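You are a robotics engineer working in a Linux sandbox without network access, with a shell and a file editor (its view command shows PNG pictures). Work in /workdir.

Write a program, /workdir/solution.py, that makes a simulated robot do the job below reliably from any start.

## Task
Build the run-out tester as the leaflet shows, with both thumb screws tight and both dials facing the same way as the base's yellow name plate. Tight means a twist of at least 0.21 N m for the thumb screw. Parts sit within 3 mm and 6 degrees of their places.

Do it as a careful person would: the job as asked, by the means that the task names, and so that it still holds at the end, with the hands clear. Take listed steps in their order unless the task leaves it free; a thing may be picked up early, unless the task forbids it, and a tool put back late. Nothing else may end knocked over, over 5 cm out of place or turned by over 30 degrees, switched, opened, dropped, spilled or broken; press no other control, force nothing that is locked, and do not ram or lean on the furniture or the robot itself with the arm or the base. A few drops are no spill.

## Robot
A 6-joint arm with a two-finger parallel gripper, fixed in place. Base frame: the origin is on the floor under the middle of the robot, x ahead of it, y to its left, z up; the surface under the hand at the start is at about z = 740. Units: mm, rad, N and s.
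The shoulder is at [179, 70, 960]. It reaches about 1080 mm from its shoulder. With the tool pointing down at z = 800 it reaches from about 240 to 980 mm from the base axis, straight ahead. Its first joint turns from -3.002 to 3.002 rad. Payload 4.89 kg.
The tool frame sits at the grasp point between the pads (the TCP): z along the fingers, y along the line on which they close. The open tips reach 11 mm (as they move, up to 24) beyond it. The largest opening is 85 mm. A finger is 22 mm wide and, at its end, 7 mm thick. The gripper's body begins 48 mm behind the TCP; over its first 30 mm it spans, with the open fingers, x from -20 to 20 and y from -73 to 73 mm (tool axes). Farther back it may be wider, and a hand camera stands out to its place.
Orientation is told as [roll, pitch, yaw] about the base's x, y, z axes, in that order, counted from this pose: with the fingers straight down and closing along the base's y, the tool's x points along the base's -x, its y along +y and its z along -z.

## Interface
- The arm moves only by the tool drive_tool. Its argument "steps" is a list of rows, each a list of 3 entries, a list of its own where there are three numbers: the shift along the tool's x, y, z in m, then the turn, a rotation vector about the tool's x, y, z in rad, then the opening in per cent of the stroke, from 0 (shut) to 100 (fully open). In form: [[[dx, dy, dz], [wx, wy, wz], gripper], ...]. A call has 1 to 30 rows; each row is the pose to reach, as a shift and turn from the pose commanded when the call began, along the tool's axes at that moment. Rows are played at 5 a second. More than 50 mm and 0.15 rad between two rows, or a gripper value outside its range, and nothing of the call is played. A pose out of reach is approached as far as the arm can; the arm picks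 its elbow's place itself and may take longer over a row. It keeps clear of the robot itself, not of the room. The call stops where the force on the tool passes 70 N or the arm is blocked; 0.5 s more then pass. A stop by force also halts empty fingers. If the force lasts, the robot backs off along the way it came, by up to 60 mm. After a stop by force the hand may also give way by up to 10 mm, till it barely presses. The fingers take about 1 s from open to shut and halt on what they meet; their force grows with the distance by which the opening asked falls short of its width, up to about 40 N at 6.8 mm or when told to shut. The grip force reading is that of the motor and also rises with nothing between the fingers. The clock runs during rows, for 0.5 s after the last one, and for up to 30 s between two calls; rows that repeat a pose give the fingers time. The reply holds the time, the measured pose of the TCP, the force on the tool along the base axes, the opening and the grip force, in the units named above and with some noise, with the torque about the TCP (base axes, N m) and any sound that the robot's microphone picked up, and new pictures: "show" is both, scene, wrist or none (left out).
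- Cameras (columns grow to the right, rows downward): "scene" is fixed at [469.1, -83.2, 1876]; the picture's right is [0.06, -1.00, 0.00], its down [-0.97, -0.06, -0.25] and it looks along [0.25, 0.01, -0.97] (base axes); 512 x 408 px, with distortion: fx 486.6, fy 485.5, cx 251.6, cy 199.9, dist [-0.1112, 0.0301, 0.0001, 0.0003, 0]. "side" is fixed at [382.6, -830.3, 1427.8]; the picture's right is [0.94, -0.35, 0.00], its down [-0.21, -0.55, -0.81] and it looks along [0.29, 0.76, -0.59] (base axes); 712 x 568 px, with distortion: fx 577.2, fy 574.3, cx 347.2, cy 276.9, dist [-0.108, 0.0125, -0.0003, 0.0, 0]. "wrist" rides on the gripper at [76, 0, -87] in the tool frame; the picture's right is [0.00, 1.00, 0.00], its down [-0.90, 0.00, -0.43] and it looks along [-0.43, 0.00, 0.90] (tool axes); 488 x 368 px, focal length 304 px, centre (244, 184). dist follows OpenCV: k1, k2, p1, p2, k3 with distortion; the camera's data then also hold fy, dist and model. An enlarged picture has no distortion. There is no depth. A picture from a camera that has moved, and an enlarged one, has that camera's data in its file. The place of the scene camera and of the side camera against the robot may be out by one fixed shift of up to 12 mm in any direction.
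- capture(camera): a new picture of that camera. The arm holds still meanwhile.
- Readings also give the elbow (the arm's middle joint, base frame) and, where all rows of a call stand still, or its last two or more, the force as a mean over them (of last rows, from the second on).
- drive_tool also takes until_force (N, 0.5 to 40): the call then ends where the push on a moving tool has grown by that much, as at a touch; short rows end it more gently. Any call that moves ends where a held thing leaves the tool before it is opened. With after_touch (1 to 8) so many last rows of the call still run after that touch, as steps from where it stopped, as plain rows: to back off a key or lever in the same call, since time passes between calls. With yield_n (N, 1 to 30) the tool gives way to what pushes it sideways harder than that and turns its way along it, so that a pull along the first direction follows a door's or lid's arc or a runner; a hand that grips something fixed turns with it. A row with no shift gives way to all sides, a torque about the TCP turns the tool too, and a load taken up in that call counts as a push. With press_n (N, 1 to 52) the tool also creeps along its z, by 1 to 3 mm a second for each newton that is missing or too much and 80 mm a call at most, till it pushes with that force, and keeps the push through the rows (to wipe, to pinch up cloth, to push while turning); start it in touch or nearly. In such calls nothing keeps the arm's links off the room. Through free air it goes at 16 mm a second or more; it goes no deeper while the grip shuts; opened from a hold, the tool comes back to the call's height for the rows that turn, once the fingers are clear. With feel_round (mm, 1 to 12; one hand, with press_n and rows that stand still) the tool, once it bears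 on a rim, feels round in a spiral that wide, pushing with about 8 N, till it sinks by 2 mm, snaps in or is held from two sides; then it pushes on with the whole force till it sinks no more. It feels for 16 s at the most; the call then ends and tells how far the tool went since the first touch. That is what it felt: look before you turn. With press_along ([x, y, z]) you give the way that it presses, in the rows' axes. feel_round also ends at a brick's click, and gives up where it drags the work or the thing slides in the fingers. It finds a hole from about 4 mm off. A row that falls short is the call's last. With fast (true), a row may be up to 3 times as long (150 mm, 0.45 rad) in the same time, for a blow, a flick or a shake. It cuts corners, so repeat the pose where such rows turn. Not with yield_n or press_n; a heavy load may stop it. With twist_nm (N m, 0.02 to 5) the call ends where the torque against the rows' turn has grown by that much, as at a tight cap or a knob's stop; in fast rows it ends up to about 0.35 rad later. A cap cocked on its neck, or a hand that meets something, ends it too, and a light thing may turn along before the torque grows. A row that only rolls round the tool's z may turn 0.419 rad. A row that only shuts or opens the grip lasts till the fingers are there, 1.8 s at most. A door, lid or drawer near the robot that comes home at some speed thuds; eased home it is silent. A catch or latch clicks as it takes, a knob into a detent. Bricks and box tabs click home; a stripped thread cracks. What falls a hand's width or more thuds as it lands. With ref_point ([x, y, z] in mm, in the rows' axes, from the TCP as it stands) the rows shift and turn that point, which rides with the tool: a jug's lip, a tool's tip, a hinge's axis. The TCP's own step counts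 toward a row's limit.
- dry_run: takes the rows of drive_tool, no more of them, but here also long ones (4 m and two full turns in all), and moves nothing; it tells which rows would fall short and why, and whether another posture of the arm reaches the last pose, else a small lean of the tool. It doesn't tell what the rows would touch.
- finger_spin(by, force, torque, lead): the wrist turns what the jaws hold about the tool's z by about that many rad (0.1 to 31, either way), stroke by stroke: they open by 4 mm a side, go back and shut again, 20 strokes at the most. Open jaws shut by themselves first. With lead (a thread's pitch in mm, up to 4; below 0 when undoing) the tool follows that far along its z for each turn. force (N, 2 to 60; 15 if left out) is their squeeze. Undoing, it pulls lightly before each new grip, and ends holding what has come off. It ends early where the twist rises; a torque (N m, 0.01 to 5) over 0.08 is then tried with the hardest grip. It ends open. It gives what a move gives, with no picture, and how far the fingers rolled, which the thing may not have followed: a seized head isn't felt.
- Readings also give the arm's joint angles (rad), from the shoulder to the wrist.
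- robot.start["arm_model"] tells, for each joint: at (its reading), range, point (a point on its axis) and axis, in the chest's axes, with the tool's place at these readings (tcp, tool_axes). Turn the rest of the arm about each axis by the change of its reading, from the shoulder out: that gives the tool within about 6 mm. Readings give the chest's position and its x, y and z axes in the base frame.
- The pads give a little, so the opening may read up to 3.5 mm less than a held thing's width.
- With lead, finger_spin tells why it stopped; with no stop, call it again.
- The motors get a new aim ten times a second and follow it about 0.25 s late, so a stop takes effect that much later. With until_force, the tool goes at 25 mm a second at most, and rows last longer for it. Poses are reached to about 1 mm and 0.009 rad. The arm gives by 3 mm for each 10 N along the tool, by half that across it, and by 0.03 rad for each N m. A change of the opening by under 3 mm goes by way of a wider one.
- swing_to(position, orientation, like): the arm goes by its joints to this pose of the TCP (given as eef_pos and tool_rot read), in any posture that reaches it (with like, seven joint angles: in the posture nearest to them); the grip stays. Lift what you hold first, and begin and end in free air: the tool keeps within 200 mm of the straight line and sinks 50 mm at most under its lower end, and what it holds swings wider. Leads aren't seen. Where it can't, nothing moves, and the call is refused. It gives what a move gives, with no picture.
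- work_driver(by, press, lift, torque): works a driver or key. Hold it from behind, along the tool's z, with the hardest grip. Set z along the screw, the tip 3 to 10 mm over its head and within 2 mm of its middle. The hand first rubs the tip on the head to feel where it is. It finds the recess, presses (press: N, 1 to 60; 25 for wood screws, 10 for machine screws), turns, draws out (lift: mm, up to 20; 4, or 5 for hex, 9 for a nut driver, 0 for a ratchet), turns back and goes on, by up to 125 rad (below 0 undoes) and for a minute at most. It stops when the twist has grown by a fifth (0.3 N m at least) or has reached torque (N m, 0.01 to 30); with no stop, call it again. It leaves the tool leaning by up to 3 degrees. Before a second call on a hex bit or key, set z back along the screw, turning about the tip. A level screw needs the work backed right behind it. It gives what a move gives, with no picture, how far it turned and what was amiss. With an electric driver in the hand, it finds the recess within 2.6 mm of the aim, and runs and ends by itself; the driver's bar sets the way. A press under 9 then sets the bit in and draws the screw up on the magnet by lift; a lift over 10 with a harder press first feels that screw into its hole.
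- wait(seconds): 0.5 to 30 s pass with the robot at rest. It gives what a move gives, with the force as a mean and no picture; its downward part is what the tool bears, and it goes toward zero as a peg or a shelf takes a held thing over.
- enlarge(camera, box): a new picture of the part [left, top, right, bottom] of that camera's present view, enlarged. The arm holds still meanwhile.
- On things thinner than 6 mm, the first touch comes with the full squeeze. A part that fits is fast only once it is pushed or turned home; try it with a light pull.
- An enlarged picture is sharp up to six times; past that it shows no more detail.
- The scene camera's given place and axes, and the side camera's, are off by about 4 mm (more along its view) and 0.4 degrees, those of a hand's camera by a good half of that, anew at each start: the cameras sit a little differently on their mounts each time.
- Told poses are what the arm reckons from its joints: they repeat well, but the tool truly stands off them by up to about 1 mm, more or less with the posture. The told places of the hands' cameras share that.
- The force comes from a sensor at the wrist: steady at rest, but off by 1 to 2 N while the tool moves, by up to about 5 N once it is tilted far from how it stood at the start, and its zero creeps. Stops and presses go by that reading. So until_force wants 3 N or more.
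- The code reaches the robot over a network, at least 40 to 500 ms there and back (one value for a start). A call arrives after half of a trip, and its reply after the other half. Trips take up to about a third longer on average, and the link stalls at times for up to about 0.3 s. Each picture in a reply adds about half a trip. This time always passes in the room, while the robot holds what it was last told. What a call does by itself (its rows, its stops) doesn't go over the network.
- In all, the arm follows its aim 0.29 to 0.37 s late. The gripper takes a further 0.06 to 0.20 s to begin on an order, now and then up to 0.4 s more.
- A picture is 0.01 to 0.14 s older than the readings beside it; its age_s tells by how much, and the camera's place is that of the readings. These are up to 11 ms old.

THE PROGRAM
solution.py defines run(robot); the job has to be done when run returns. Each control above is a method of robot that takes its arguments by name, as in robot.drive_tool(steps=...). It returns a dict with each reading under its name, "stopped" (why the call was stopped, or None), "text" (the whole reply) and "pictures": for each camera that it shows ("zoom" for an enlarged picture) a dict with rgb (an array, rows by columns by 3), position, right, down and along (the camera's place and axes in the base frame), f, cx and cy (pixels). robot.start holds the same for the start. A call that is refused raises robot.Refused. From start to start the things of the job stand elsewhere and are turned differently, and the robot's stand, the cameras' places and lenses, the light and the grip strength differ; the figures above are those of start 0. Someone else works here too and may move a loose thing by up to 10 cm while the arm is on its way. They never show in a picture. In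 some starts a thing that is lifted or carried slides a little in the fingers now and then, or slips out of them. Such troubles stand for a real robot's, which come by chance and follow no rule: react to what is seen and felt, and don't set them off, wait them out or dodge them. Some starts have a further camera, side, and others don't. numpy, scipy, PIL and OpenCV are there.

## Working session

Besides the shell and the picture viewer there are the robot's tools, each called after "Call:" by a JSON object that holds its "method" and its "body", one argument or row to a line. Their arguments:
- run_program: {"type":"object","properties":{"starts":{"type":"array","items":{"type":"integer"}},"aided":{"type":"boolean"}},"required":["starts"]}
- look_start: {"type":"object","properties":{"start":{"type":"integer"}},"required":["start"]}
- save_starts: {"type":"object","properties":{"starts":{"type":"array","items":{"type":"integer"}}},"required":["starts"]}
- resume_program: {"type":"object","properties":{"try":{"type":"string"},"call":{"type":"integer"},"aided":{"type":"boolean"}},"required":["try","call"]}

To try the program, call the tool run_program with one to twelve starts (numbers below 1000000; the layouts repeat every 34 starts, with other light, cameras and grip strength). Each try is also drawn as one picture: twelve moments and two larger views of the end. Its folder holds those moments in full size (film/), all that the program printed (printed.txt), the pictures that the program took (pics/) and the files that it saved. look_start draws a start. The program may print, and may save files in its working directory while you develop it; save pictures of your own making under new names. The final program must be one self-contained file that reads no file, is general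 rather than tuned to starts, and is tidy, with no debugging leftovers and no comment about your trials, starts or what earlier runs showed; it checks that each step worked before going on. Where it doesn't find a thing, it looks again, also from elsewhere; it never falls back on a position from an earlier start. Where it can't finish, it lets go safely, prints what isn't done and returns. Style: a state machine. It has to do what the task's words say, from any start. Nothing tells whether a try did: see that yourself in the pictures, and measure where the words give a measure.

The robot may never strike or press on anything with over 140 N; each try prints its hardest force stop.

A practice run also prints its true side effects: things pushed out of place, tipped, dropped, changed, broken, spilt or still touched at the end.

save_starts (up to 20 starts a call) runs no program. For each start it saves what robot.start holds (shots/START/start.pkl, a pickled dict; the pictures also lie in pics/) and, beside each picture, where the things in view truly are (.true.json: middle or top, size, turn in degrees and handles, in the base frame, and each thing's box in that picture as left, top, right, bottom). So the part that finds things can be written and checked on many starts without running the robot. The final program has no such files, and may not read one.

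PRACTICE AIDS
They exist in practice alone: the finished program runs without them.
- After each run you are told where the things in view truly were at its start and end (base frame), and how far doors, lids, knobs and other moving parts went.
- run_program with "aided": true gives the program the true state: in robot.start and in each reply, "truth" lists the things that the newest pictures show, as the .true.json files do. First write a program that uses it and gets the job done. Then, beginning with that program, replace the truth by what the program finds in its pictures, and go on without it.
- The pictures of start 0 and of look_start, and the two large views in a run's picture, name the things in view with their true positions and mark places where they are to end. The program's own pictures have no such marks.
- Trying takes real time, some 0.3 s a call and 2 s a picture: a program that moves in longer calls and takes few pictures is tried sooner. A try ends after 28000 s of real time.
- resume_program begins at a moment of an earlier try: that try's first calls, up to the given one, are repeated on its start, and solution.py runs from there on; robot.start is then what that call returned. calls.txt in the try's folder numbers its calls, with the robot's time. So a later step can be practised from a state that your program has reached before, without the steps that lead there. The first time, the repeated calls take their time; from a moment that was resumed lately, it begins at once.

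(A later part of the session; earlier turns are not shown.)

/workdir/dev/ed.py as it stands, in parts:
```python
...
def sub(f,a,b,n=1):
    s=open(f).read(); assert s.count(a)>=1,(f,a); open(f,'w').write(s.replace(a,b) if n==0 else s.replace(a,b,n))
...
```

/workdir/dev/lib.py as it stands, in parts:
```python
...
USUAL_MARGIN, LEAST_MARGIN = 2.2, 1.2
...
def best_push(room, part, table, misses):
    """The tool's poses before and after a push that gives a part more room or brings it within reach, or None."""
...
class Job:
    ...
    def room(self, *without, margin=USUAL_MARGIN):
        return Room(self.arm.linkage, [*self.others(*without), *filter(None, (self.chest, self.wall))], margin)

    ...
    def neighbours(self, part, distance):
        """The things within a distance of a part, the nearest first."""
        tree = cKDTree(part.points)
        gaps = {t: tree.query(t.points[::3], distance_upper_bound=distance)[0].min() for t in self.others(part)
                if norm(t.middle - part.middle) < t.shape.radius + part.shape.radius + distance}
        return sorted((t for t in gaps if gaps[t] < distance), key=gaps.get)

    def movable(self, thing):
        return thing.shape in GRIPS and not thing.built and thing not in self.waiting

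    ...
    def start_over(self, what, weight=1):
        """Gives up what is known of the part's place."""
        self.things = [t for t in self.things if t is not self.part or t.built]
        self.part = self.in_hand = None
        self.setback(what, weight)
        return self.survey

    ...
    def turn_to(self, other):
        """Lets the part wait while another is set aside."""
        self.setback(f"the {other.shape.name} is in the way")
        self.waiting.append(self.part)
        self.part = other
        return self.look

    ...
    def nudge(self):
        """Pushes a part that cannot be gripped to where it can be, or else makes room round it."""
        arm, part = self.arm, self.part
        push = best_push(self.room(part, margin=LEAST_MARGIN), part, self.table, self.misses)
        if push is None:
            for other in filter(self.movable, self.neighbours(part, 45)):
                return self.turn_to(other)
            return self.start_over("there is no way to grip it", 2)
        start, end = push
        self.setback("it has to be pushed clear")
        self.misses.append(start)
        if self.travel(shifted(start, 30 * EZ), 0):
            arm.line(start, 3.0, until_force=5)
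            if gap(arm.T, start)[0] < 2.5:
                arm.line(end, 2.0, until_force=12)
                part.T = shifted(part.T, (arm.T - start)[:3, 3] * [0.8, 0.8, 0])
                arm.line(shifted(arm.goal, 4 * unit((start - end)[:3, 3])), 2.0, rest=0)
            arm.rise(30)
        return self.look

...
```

View /tmp/a.png

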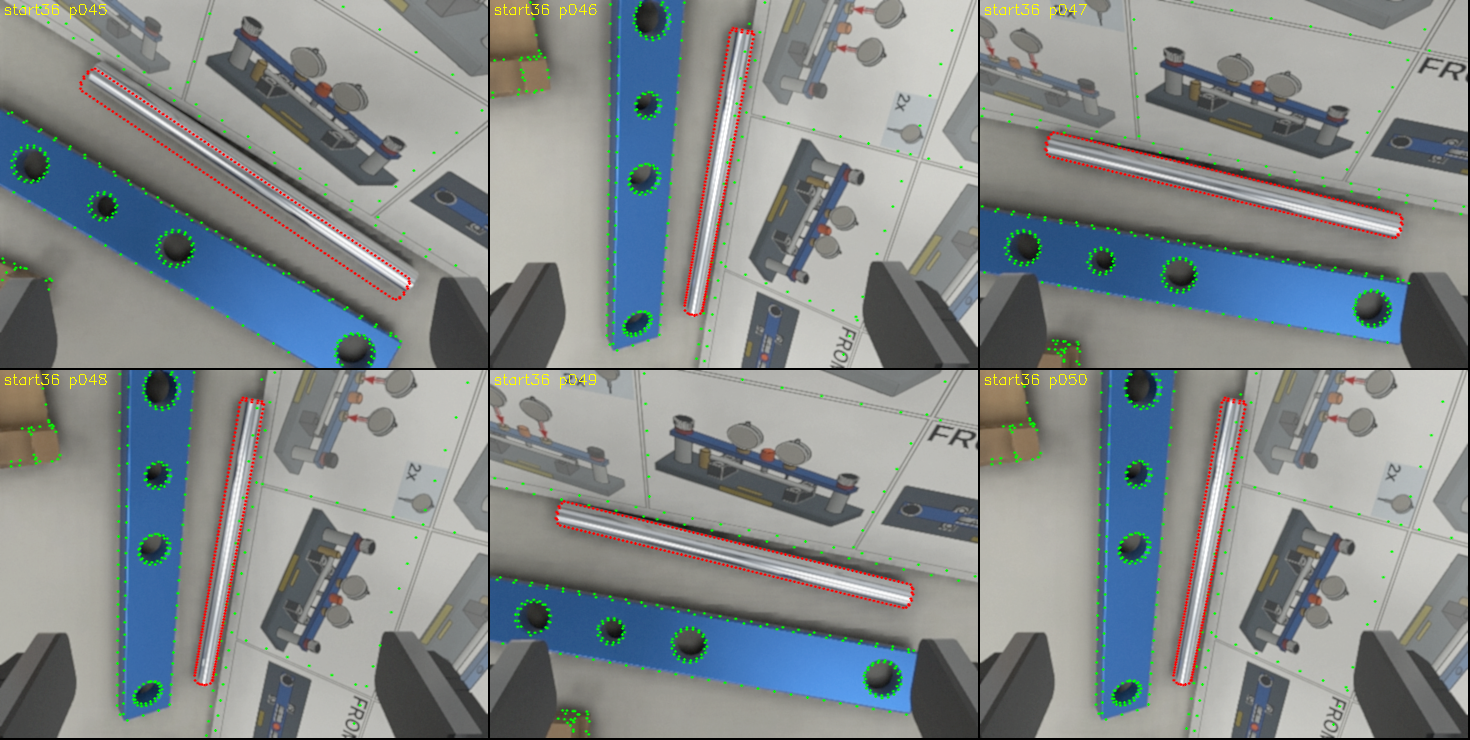

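```bash
cd /workdir/dev; cp -r ../src /tmp/src_run024; cat > e1.py <<'E'
from ed import *
sub(G,'''        """Pushes a part that cannot be gripped to where it can be, or else makes room round it."""
        arm, part = self.arm, self.part
        push = best_push(self.room(part, margin=LEAST_MARGIN), part, self.table, self.misses)
        if push is None:
            for other in filter(self.movable, self.neighbours(part, 45)):
                return self.turn_to(other)
            return self.start_over("there is no way to grip it", 2)
''','''        """Pushes a part that cannot be gripped to where it can be. Where that does not help, it makes room round it."""
        arm, part = self.arm, self.part
        push = best_push(self.room(part, margin=LEAST_MARGIN), part, self.table, self.misses)
        crowd = [t for t in self.neighbours(part, 45) if self.movable(t)]
        if crowd and (push is None or len(self.misses) > 1):
            return self.turn_to(crowd[0])
        if push is None:
            return self.start_over("there is no way to grip it", 2)
''')
E
python3 e1.py; cd ..; cat dev/build.py; cat src/a_head.py src/b_shapes.py; sed -n 1,76p src/e_arm.py
```

```text
"""usage: build.py [extra.py ...]  -> solution.py (src/*.py + extras)"""
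import glob,sys
src=''.join(open(f).read() for f in sorted(glob.glob('/workdir/src/*.py')))
open('/workdir/dev/lib.py','w').write(src)
if len(sys.argv)>1:
    open('/workdir/solution.py','w').write(src+''.join('\n\n'+open(f).read() for f in sys.argv[1:] if f!='final'))
"""Builds the run-out tester of the leaflet.

The scene camera maps the table. The hand camera, calibrated on the base, then
measures each part on the table, in the fingers and in its seat by fitting the
edges of its model. Grasps and paths are chosen with a model of arm and hand.
Lengths are in mm, angles in rad, and poses are 4 x 4 matrices.
"""
from copy import copy
from dataclasses import dataclass, replace
from functools import cached_property, lru_cache
from itertools import product

import cv2
import numpy as np
from scipy.spatial import cKDTree
from scipy.spatial.transform import Rotation

# ---------------------------------------------------------------- geometry

EX, EY, EZ = np.eye(3)
DEG = np.pi / 180


def pose(p=(0, 0, 0), R=np.eye(3)):
    T = np.eye(4)
    T[:3, :3], T[:3, 3] = R, p
    return T


def rot(vector):
    return Rotation.from_rotvec(vector).as_matrix()


def rotvec(R):
    return Rotation.from_matrix(R).as_rotvec()


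def turn(vector):
    return pose(R=rot(vector))


def inv(T):
    return np.linalg.inv(T)


def apply(T, points):
    return np.asarray(points, float) @ T[:3, :3].T + T[:3, 3]


def unit(v):
    return v / np.maximum(np.linalg.norm(v, axis=-1, keepdims=True), 1e-9)


def norm(v):
    return np.linalg.norm(v, axis=-1)


def heading(angle):
    return np.array([np.cos(angle), np.sin(angle), 0.0])


def azimuth(v):
    return np.arctan2(v[1], v[0])


def angle_between(a, b):
    return np.arctan2(norm(np.cross(a, b)), np.dot(a, b))


def align(a, b):
    """The least rotation that takes direction a to direction b."""
    axis = np.cross(a, b)
    if norm(axis) < 1e-9:
        axis = np.cross(a, EX if abs(a[0]) < 0.9 else EY)
    return rot(unit(axis) * angle_between(a, b))


def turned_about(T, centre, R):
    return pose(centre + R @ (T[:3, 3] - centre), R @ T[:3, :3])


def shifted(T, by):
    return pose(T[:3, 3] + by, T[:3, :3])


def between(A, B, share):
    """The pose at that share of the straight way from A to B."""
    R = A[:3, :3] @ rot(share * rotvec(A[:3, :3].T @ B[:3, :3]))
    return pose(A[:3, 3] + share * (B[:3, 3] - A[:3, 3]), R)


def gap(A, B):
    """Distance and angle from one pose to another."""
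    return norm(A[:3, 3] - B[:3, 3]), norm(rotvec(A[:3, :3].T @ B[:3, :3]))


def spaced(a, b, step):
    """Evenly spaced values from a to b, no more than step apart."""
    a, b = np.asarray(a, float), np.asarray(b, float)
    return np.linspace(a, b, int(np.ceil(np.linalg.norm(b - a) / step)) + 1)


# ---------------------------------------------------------------- shapes
# An edge sample is a row: point, tangent and the normals of its two faces.

def ring(centre, radius, normals, step):
    """Edge samples of a level circle; its normals are given as (outward, up)."""
    count = max(12, int(2 * np.pi * radius / step))
    a = np.arange(count) * 2 * np.pi / count
    out = np.c_[np.cos(a), np.sin(a), 0 * a]
    return np.hstack([centre + radius * out, np.cross(EZ, out)] + [out * r + EZ * z for r, z in normals])


def line(a, b, normals, step):
    a, b = np.asarray(a, float), np.asarray(b, float)
    count = max(2, int(norm(b - a) / step))
    points = a + np.outer((np.arange(count) + 0.5) / count, b - a)
    return np.hstack([points, np.tile(np.concatenate([unit(b - a), *normals]), (count, 1))])


def placed(edges, T):
    return (edges.reshape(-1, 4, 3) @ T[:3, :3].T).reshape(-1, 12) + np.r_[T[:3, 3], np.zeros(9)]


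class Turned:
    """A solid of revolution about z; its outline (r, z) runs out, up and in again."""

    def __init__(self, outline, at=np.eye(4), step=1.5):
        self.outline, self.at, self.step = np.array(outline, float), at, step
        r, z = self.outline.T
        top = np.argmax(z) + 1
        self.heights, self.radii = z[:top] + 1e-6 * np.arange(top), r[:top]
        self.bore = r.min()
        d = unit(np.roll(self.outline, -1, 0) - self.outline)
        self.normals = np.c_[d[:, 1], -d[:, 0]]
        self.creases = np.vstack([ring(z[i] * EZ, r[i], self.normals[[i - 1, i]], step)
                                  for i in range(len(r)) if r[i] > 0 and abs(d[i] @ d[i - 1]) < 0.95])
        self.walls = [(r[i], z[i], z[i + 1]) for i in range(top - 1)
                      if abs(r[i] - r[i + 1]) < 0.01 and z[i + 1] - z[i] > 2.5]
        self.hulls = [np.vstack([ring(z[k] * EZ, r[k], [], 4.0)[:, :3] for k in (i, i + 1)])
                      for i in range(top - 1) if z[i + 1] > z[i]]

    def edges(self, eye):
        rows, far = [self.creases], np.hypot(eye[0], eye[1])
        for r, low, high in self.walls:
            for side in (-1, 1) if far > r else ():
                rim = r * heading(azimuth(eye) + side * np.arccos(r / far))
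                rows.append(line(rim + low * EZ, rim + high * EZ, [unit(eye - rim)] * 2, self.step * 0.7))
        return np.vstack(rows)

    def inside(self, p, grow):
        r, z = np.hypot(p[..., 0], p[..., 1]), p[..., 2]
        reach = np.interp(z, self.heights, self.radii)
        if grow > 0:
            reach = np.max([np.interp(z + d, self.heights, self.radii) for d in (-grow, 0, grow)], 0)
        return ((z > self.heights[0] - grow) & (z < self.heights[-1] + grow) & (r < reach + grow)
                & ((r > self.bore - grow) | (self.bore == 0)))

    def skin(self, step):
        """Points all over the outside, with their normals."""
        rows = []
        for a, b, n in zip(self.outline, self.outline[1:], self.normals):
            rows += [ring(z * EZ, r, [n], step) for r, z in spaced(a, b, step) if r > 0]
        return np.vstack(rows)[:, [0, 1, 2, 6, 7, 8]]


class Block:
    """A box on its foot, with holes (x, y, radius, chamfer) from the top and a bevel or a notch along x."""

    def __init__(self, size, holes=(), bevel=0.0, notch=0.0, at=np.eye(4), step=3.0):
        self.size, self.holes, self.notch, self.at = np.array(size, float), holes, notch, at
        a, b, h = size[0] / 2, size[1] / 2, size[2]
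        rows = []
        for s, t in product((-1, 1), (-1, 1)):
            corner, inset = np.array([s * a, t * b, 0]), bevel * np.array([s, t, 0])
            x_mid, y_mid = corner * [0, 1, 0], corner * [1, 0, 0]
            top, shoulder, dip = h * EZ, (h - bevel) * EZ, t * notch * EY
            rows += [line(corner, x_mid, [t * EY, -EZ], step), line(corner, y_mid, [s * EX, -EZ], step),
                     line(corner + shoulder, x_mid + shoulder, [t * EY, EZ], step),
                     line(corner + shoulder, y_mid + shoulder + dip, [s * EX, EZ], step),
                     line(corner, corner + shoulder, [s * EX, t * EY], step)]
            if bevel:
                rows += [line(corner - inset + top, (corner - inset) * way + top, [EZ, EZ], step) for way in (EX, EY)]
            if notch:
                rows += [line(y_mid + top + dip, y_mid + top - notch * EZ, [s * EX, unit(EZ - t * EY)], step),
                         line(y_mid + top + dip, top + dip, [EZ, unit(EZ - t * EY)], step)]
        if notch:
            rows.append(line([-a, 0, h - notch], [a, 0, h - notch], [unit(EZ + EY), unit(EZ - EY)], step))
        for x, y, r, chamfer in holes:
            rows.append(ring([x, y, h], r + chamfer, [(0, 1), (0, 1)], 1.5))
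            if chamfer:
                rows.append(ring([x, y, h - chamfer], r, [(-0.7, 0.7), (-0.7, 0.7)], 1.5))
        self.creases = np.vstack(rows)
        self.hulls = [np.array(list(product((-a, a), (-b, b), (0, h))))]

    def edges(self, eye):
        return self.creases

    def inside(self, p, grow):
        x, y, z = np.moveaxis(p, -1, 0)
        roof = self.size[2] - np.clip(self.notch - abs(y), 0, None)
        within = (abs(x) < self.size[0] / 2 + grow) & (abs(y) < self.size[1] / 2 + grow) & (z > -grow) & (z < roof + grow)
        for a, b, r, chamfer in self.holes:
            within &= np.hypot(x - a, y - b) > r + np.clip(z - self.size[2] + chamfer, 0, None) - grow
        return within

    def skin(self, step):
        """Points all over the outside, with their normals."""
        low = -self.size * [0.5, 0.5, 0]
        high = low + self.size
        grid = np.array(list(product(*(spaced(a, b, step) for a, b in zip(low, high)))))
        normals = np.isclose(grid, high) * 1.0 - np.isclose(grid, low)
        return np.c_[grid, unit(normals)][normals.any(1) & self.inside(grid, 0.01)]


class Shape:
    """The model of a thing. For a part, z is up as it is built in and the origin is at its foot.

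    marks are edges drawn on it. painted tells which of its points have its colour, and trim which others are black.
    """

    def __init__(self, name, colour, solids, marks=None, painted=None, trim=None, spacing=3.0):
        self.name, self.colour, self.solids, self.marks = name, colour, solids, marks
        self.round = len(solids) == 1 and isinstance(solids[0], Turned)
        skins = [(s.at, s.skin(spacing)) for s in solids]
        self.points = np.vstack([apply(T, k[:, :3]) for T, k in skins])
        self.normals = np.vstack([k[:, 3:] @ T[:3, :3].T for T, k in skins])
        self.painted = painted(self.points) if painted else np.ones(len(self.points), bool)
        self.trim = trim(self.points) if trim else np.zeros(len(self.points), bool)
        self.low, self.high = self.points.min(0), self.points.max(0)
        self.middle = (self.low + self.high) / 2
        self.radius = norm(self.points - self.middle).max()

    def inside(self, p, grow=-0.25):
        within = np.all((p > self.low - 0.5 - grow) & (p < self.high + 0.5 + grow), -1)
        q = p[within]
        within[within] = np.any([s.inside(apply(inv(s.at), q), grow) for s in self.solids], 0)
        return within

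    def hulls(self, T):
        return [apply(T @ s.at, points) for s in self.solids for points in s.hulls]

    def edges(self, eye):
        """Points and tangents of the edges that face an eye, all in the shape's own frame."""
        rows = [] if self.marks is None else [self.marks]
        for s in self.solids:
            rows.append(placed(s.edges(apply(inv(s.at), eye)), s.at))
        e = np.vstack(rows)
        sight = unit(eye - e[:, :3])
        facing = np.maximum((sight * e[:, 6:9]).sum(1), (sight * e[:, 9:]).sum(1)) > 0.05
        return e[facing, :3], e[facing, 3:6]


def rod(radius, length, chamfer):
    r, c = radius, chamfer
    return [(0, 0), (r - c, 0), (r, c), (r, length - c), (r - c, length), (0, length)]


BASE_TOP, SOCKET_DEPTH = 27.0, 6.0
DOWEL_HOLES = [(x, y) for x in (-66, 66) for y in (20, -20)]
STOP_X, PILLAR_X, BUSH_X = -97.0, 132.0, 38.0
DIAL_CENTRE = 70.0
DIAL_FACE = pose([0, 0, DIAL_CENTRE], rot(90 * DEG * EX))
LEAFLET_SHEET = turn(-60 * DEG * EY)
FLAT = [(0, 1), (0, 1)]

BASE = Shape("tester base", "slate", [Block(
    (320, 100, BASE_TOP), [(x, y, 6.3, 1.0) for x, y in DOWEL_HOLES + [(STOP_X, 0)]]
    + [(x, 0, 13.3, 1.0) for x in (-PILLAR_X, PILLAR_X)], bevel=1.2, step=6.0)],
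    np.vstack([ring([x, 0, BASE_TOP - SOCKET_DEPTH], 4.3, FLAT, 1.5) for x in (-PILLAR_X, PILLAR_X)]))
BRIDGE = Shape("bridge", "blue", [Block(
    (296, 29.6, 12), [(0, 0, 5.5, 1.0)] + [(x, 0, 7.5, 1.0) for x in (-BUSH_X, BUSH_X)]
    + [(x, 0, 8.0, 1.0) for x in (-PILLAR_X, PILLAR_X)], step=4.0)])
VEE = Shape("vee block", "black", [Block((24, 62, 34), [(0, y, 6.55, 1.0) for y in (-20, 20)], notch=10, step=2.0)],
            np.vstack([ring([0, y, 0], 7.5, [(0, -1), (0, -1)], 1.5) for y in (-20, 20)]))
DOWEL = Shape("dowel", "steel", [Turned(rod(6, 32, 1.5), step=1.2)])
BAR = Shape("test bar", "steel", [Turned(rod(6, 176, 1.0), step=1.5)])
STOP = Shape("end stop", "brass", [Turned([(0, 0), (4.5, 0), (6, 1.5), (6, 14), (8, 14), (8, 57), (7, 58), (0, 58)])])
PILLAR = Shape("pillar", "steel", [Turned(
    [(4.5, 0), (11.5, 0), (13, 1.5), (13, 64.5), (12.5, 65), (7.5, 65), (7.5, 71.5), (6, 73), (5.3, 73), (4.5, 72.2)])])
COLLAR = Shape("collar", "red", [Turned(
    [(4.5, 0), (6.7, 0), (7.5, 0.8), (7.5, 3), (12.3, 3), (13, 3.7), (13, 12.3), (12.3, 13), (5.7, 13), (4.5, 11.8)])])
BUSH = Shape("bush", "brass", [Turned(
    [(4.2, 0), (6, 0), (7, 1), (7, 11), (10, 11), (10, 19.3), (9.3, 20), (5.45, 20), (4.2, 18.75)])])
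PIN = Shape("orange pin", "orange", [Turned(
    [(0, 0), (3.8, 0), (5, 1.2), (5, 34.5), (10, 34.5), (10, 54), (8, 56), (0, 56)])], painted=lambda p: p[:, 2] > 34.5)
SCREW = Shape("thumb screw", "black", [Turned(
    [(0, 0), (3.5, 0), (4, 0.5), (4, 94.5), (8.8, 94.5), (8.8, 98.5), (13.6, 98.5), (14.8, 99.7), (14.8, 111.3), (13.6, 112.5), (0, 112.5)])],
    ring(16.3 * EZ, 4, [(1, 0), (1, 0)], 1.0), painted=lambda p: p[:, 2] > 94.5)
DIAL = Shape("dial", "pale", [
    Turned([(0, 0), (1, 0), (2, 1.2), (2, 20), (3.2, 20), (4, 20.8), (4, 42), (7, 42), (7, 48), (0, 48)]),
    Turned([(0, -9), (22, -9), (23.5, -7.5), (23.5, 3), (25, 3), (25, 8), (24, 9), (0, 9)], DIAL_FACE),
    Turned([(0, 0), (3.5, 0), (3.5, 8), (2.5, 9), (0, 9)], pose([0, 0, DIAL_CENTRE + 23]))],
    placed(ring([0, 0, 9], 22.6, FLAT, 1.5), DIAL_FACE),
    painted=lambda p: (abs(p[:, 1]) > 8.9) & (np.hypot(p[:, 0], p[:, 2] - DIAL_CENTRE) < 21),
    trim=lambda p: (p[:, 1] < -3.5) & (abs(np.hypot(p[:, 0], p[:, 2] - DIAL_CENTRE) - 24.5) < 1))

SCREW_RACK = Shape("screw rack", "white", [Block((230, 60, 52), [(x, 0, 4.3, 0.6) for x in (-80, -27, 27, 91)], step=5.0)],
                   painted=lambda p: p[:, 2] > 51)
PIN_RACK = Shape("pin rack", "white", [Block(
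    (176, 88, 28), [(x, 24, 6.3, 0.7) for x in (-70, -23, 23, 70)] + [(x, -22.5, 5.4, 0.8) for x in (-40, 40)], step=5.0)],
    painted=lambda p: p[:, 2] > 27)
CRADLE = Shape("cradle", "wood", [Block((140, 32, 5))] + [Block((12, 32, 13), at=pose([x, 0, 0])) for x in (-60, 60)]
               + [Block((12, 9, 5), at=pose([x, y, 13]), step=2.5) for x, y in product((-60, 60), (-11.5, 11.5))])
LEAFLET = Shape("leaflet", "paper", [Block((297, 420, 3), step=7.0, at=LEAFLET_SHEET @ pose([148.5, 0, 0]))], placed(np.vstack(
    [line([x, -201.5, 3], [x, 201.5, 3], [EZ, EZ], 7.0) for x in np.linspace(6.5, 267, 4)]
    + [line([6.5, y, 3], [267, y, 3], [EZ, EZ], 7.0) for y in np.linspace(-201.5, 201.5, 5)]), LEAFLET_SHEET), spacing=7.0)
WALL = Shape("wall", "paper", [Block((20, 1500, 650), step=500, at=pose([10, 0, 0]))], spacing=25.0)
NAME_PLATE = np.array(list(product((-26, 26), (-52, -28), (8, BASE_TOP))))


@dataclass(eq=False)
class Thing:
    """A thing on the table, and how far its pose is to be trusted: 1 once the hand camera has borne it out."""
    shape: Shape
    T: np.ndarray
    built: bool = False
    trust: float = 1.0

    @property
    def middle(self):
        return apply(self.T, self.shape.middle)

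    @property
    def points(self):
        return apply(self.T, self.shape.points)


# ---------------------------------------------------------------- the arm

UPPER_ARM, FOREARM, SIDESTEP, WRIST, HAND = 425.0, 392.0, 134.0, 100.0, 242.0
JOINT_LOW, JOINT_HIGH = np.array([(-2.9, 2.9), (-1.55, 1.85), (0.22, 2.7), (-1.05, 4.65), (0.35, 2.8), (-2.97, 2.97)]).T
TOOL_DOWN = np.diag([-1.0, 1.0, -1.0])
STROKE = 85.0
ROW_SHIFT, ROW_TURN = 42.0, 0.11
GIVE = 0.33
# The robot's stand: its chest, and where the mast behind the shoulder rises.
CHEST, MAST = Shape("chest", "black", [Block((200, 410, 60), step=200, at=pose([80, 0, 745]))], spacing=14.0), (-70, -162)


def dot(a, b):
    return (a * b).sum(-1)


def plane_axes(q1):
    """Outward along the arm's plane, and across it."""
    c, s = np.cos(q1), np.sin(q1)
    return np.stack([c, s, 0 * c], -1), np.stack([-s, c, 0 * c], -1)


class Linkage:
    """The arm's kinematics with the elbow up, for one pose or posture or for many."""

    def __init__(self, shoulder):
        self.shoulder = shoulder

    def joints(self, T):
        """The joint angles for a tool pose; not a number where it is out of reach."""
        x, z = T[..., :3, 0], T[..., :3, 2]
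        w = T[..., :3, 3] - HAND * z - self.shoulder
        with np.errstate(invalid="ignore"):
            far = np.hypot(w[..., 0], w[..., 1])
            q1 = np.arctan2(w[..., 1], w[..., 0]) - np.arcsin(SIDESTEP / np.where(far > 200, far, np.nan))
            out, across = plane_axes(q1)
            link = unit(np.cross(z, across))
            ahead, up = dot(w - WRIST * link, out), (w - WRIST * link)[..., 2]
            q3 = np.arccos((ahead ** 2 + up ** 2 - UPPER_ARM ** 2 - FOREARM ** 2) / (2 * UPPER_ARM * FOREARM))
            q2 = np.arctan2(ahead, up) - np.arctan2(FOREARM * np.sin(q3), UPPER_ARM + FOREARM * np.cos(q3))
            q4 = q2 + q3 + np.arctan2(link[..., 2], dot(link, out))
            q = np.stack([q1, q2, q3, q4, np.arccos(dot(z, across)), np.arctan2(dot(np.cross(x, link), z), -dot(link, x))], -1)
            return np.where(np.all((q > JOINT_LOW) & (q < JOINT_HIGH), -1, keepdims=True), q, np.nan)

    def chain(self, q):
        """The tool's pose, and points along the forearm and the wrist."""
        out, across = plane_axes(q[..., 0])
        q2, q3, q4, q5, q6 = (q[..., i, None] for i in range(1, 6))
        elbow = self.shoulder + UPPER_ARM * (np.sin(q2) * out + np.cos(q2) * EZ)
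        wrist = elbow + FOREARM * (np.sin(q2 + q3) * out + np.cos(q2 + q3) * EZ)
        link = np.cos(q2 + q3 - q4) * out - np.sin(q2 + q3 - q4) * EZ
        centre = wrist + SIDESTEP * across + WRIST * link
        z = np.cos(q5) * across - np.sin(q5) * np.cross(link, across)
        x = -np.cos(q6) * link - np.sin(q6) * np.cross(z, link)
        T = np.zeros((*q.shape[:-1], 4, 4))
        T[..., :3, :], T[..., 3, 3] = np.stack([x, np.cross(z, x), z, centre + HAND * z], -1), 1
        points = [wrist + share * (elbow - wrist) for share in np.linspace(0, 1, 8)]
        points += [wrist + side * across for side in (-10, 45, 90, 145)]
        points += [centre + along * link for along in (-50, 12)] + [centre + along * z for along in (-12, 45, 80)]
        return T, np.stack(points, -2)


def tip_reach(width):
    """How far the fingertips stand out beyond the TCP at an opening."""
    return np.sqrt(57.5 ** 2 - (width / 2 - 5.7) ** 2) - 33


def hand_boxes(width):
    """Boxes (low and high corner) round the half of the hand with positive y; the first two are the finger."""
    y, tip = width / 2, tip_reach(width)
    return np.array([[(-11, y, tip - 38), (11, y + 7.5, tip)], [(-8, y + 7, tip - 38), (8, y + 14, tip - 5.3)],
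                     [(-14, y + 2, tip - 57), (14, y + 30, tip - 37)], [(-20, y + 3, -50), (20, y + 33, tip - 44)],
                     [(-20, 0, -95), (20, 73, -48)], [(-38, 0, -160), (38, 40, -80)], [(-56, 0, -122), (0, 18, -81)],
                     [(0, 0, -128), (70, 12, -100)], [(61, 0, -120), (101, 20, -79)]])
```

```bash
cd /workdir; python3 dev/build.py final; python3 -m py_compile solution.py && wc -l solution.py; grep -n "def run" -A32 solution.py | tail -50; grep -n "open(\|pickle\|imwrite\|truth" solution.py | head
```

```text
2350 solution.py
2342:def run(robot):
2343-    job = Job(robot)
2344-    state, stops = job.survey, 0
2345-    while state and stops < 3:
2346-        try:
2347-            state = state()
2348-        except (Stuck, robot.Refused) as trouble:
2349-            job.trouble, stops = job.trouble or str(trouble), stops + 1
2350-            state = job.set_aside if job.in_hand is not None and stops == 1 else job.give_up
```

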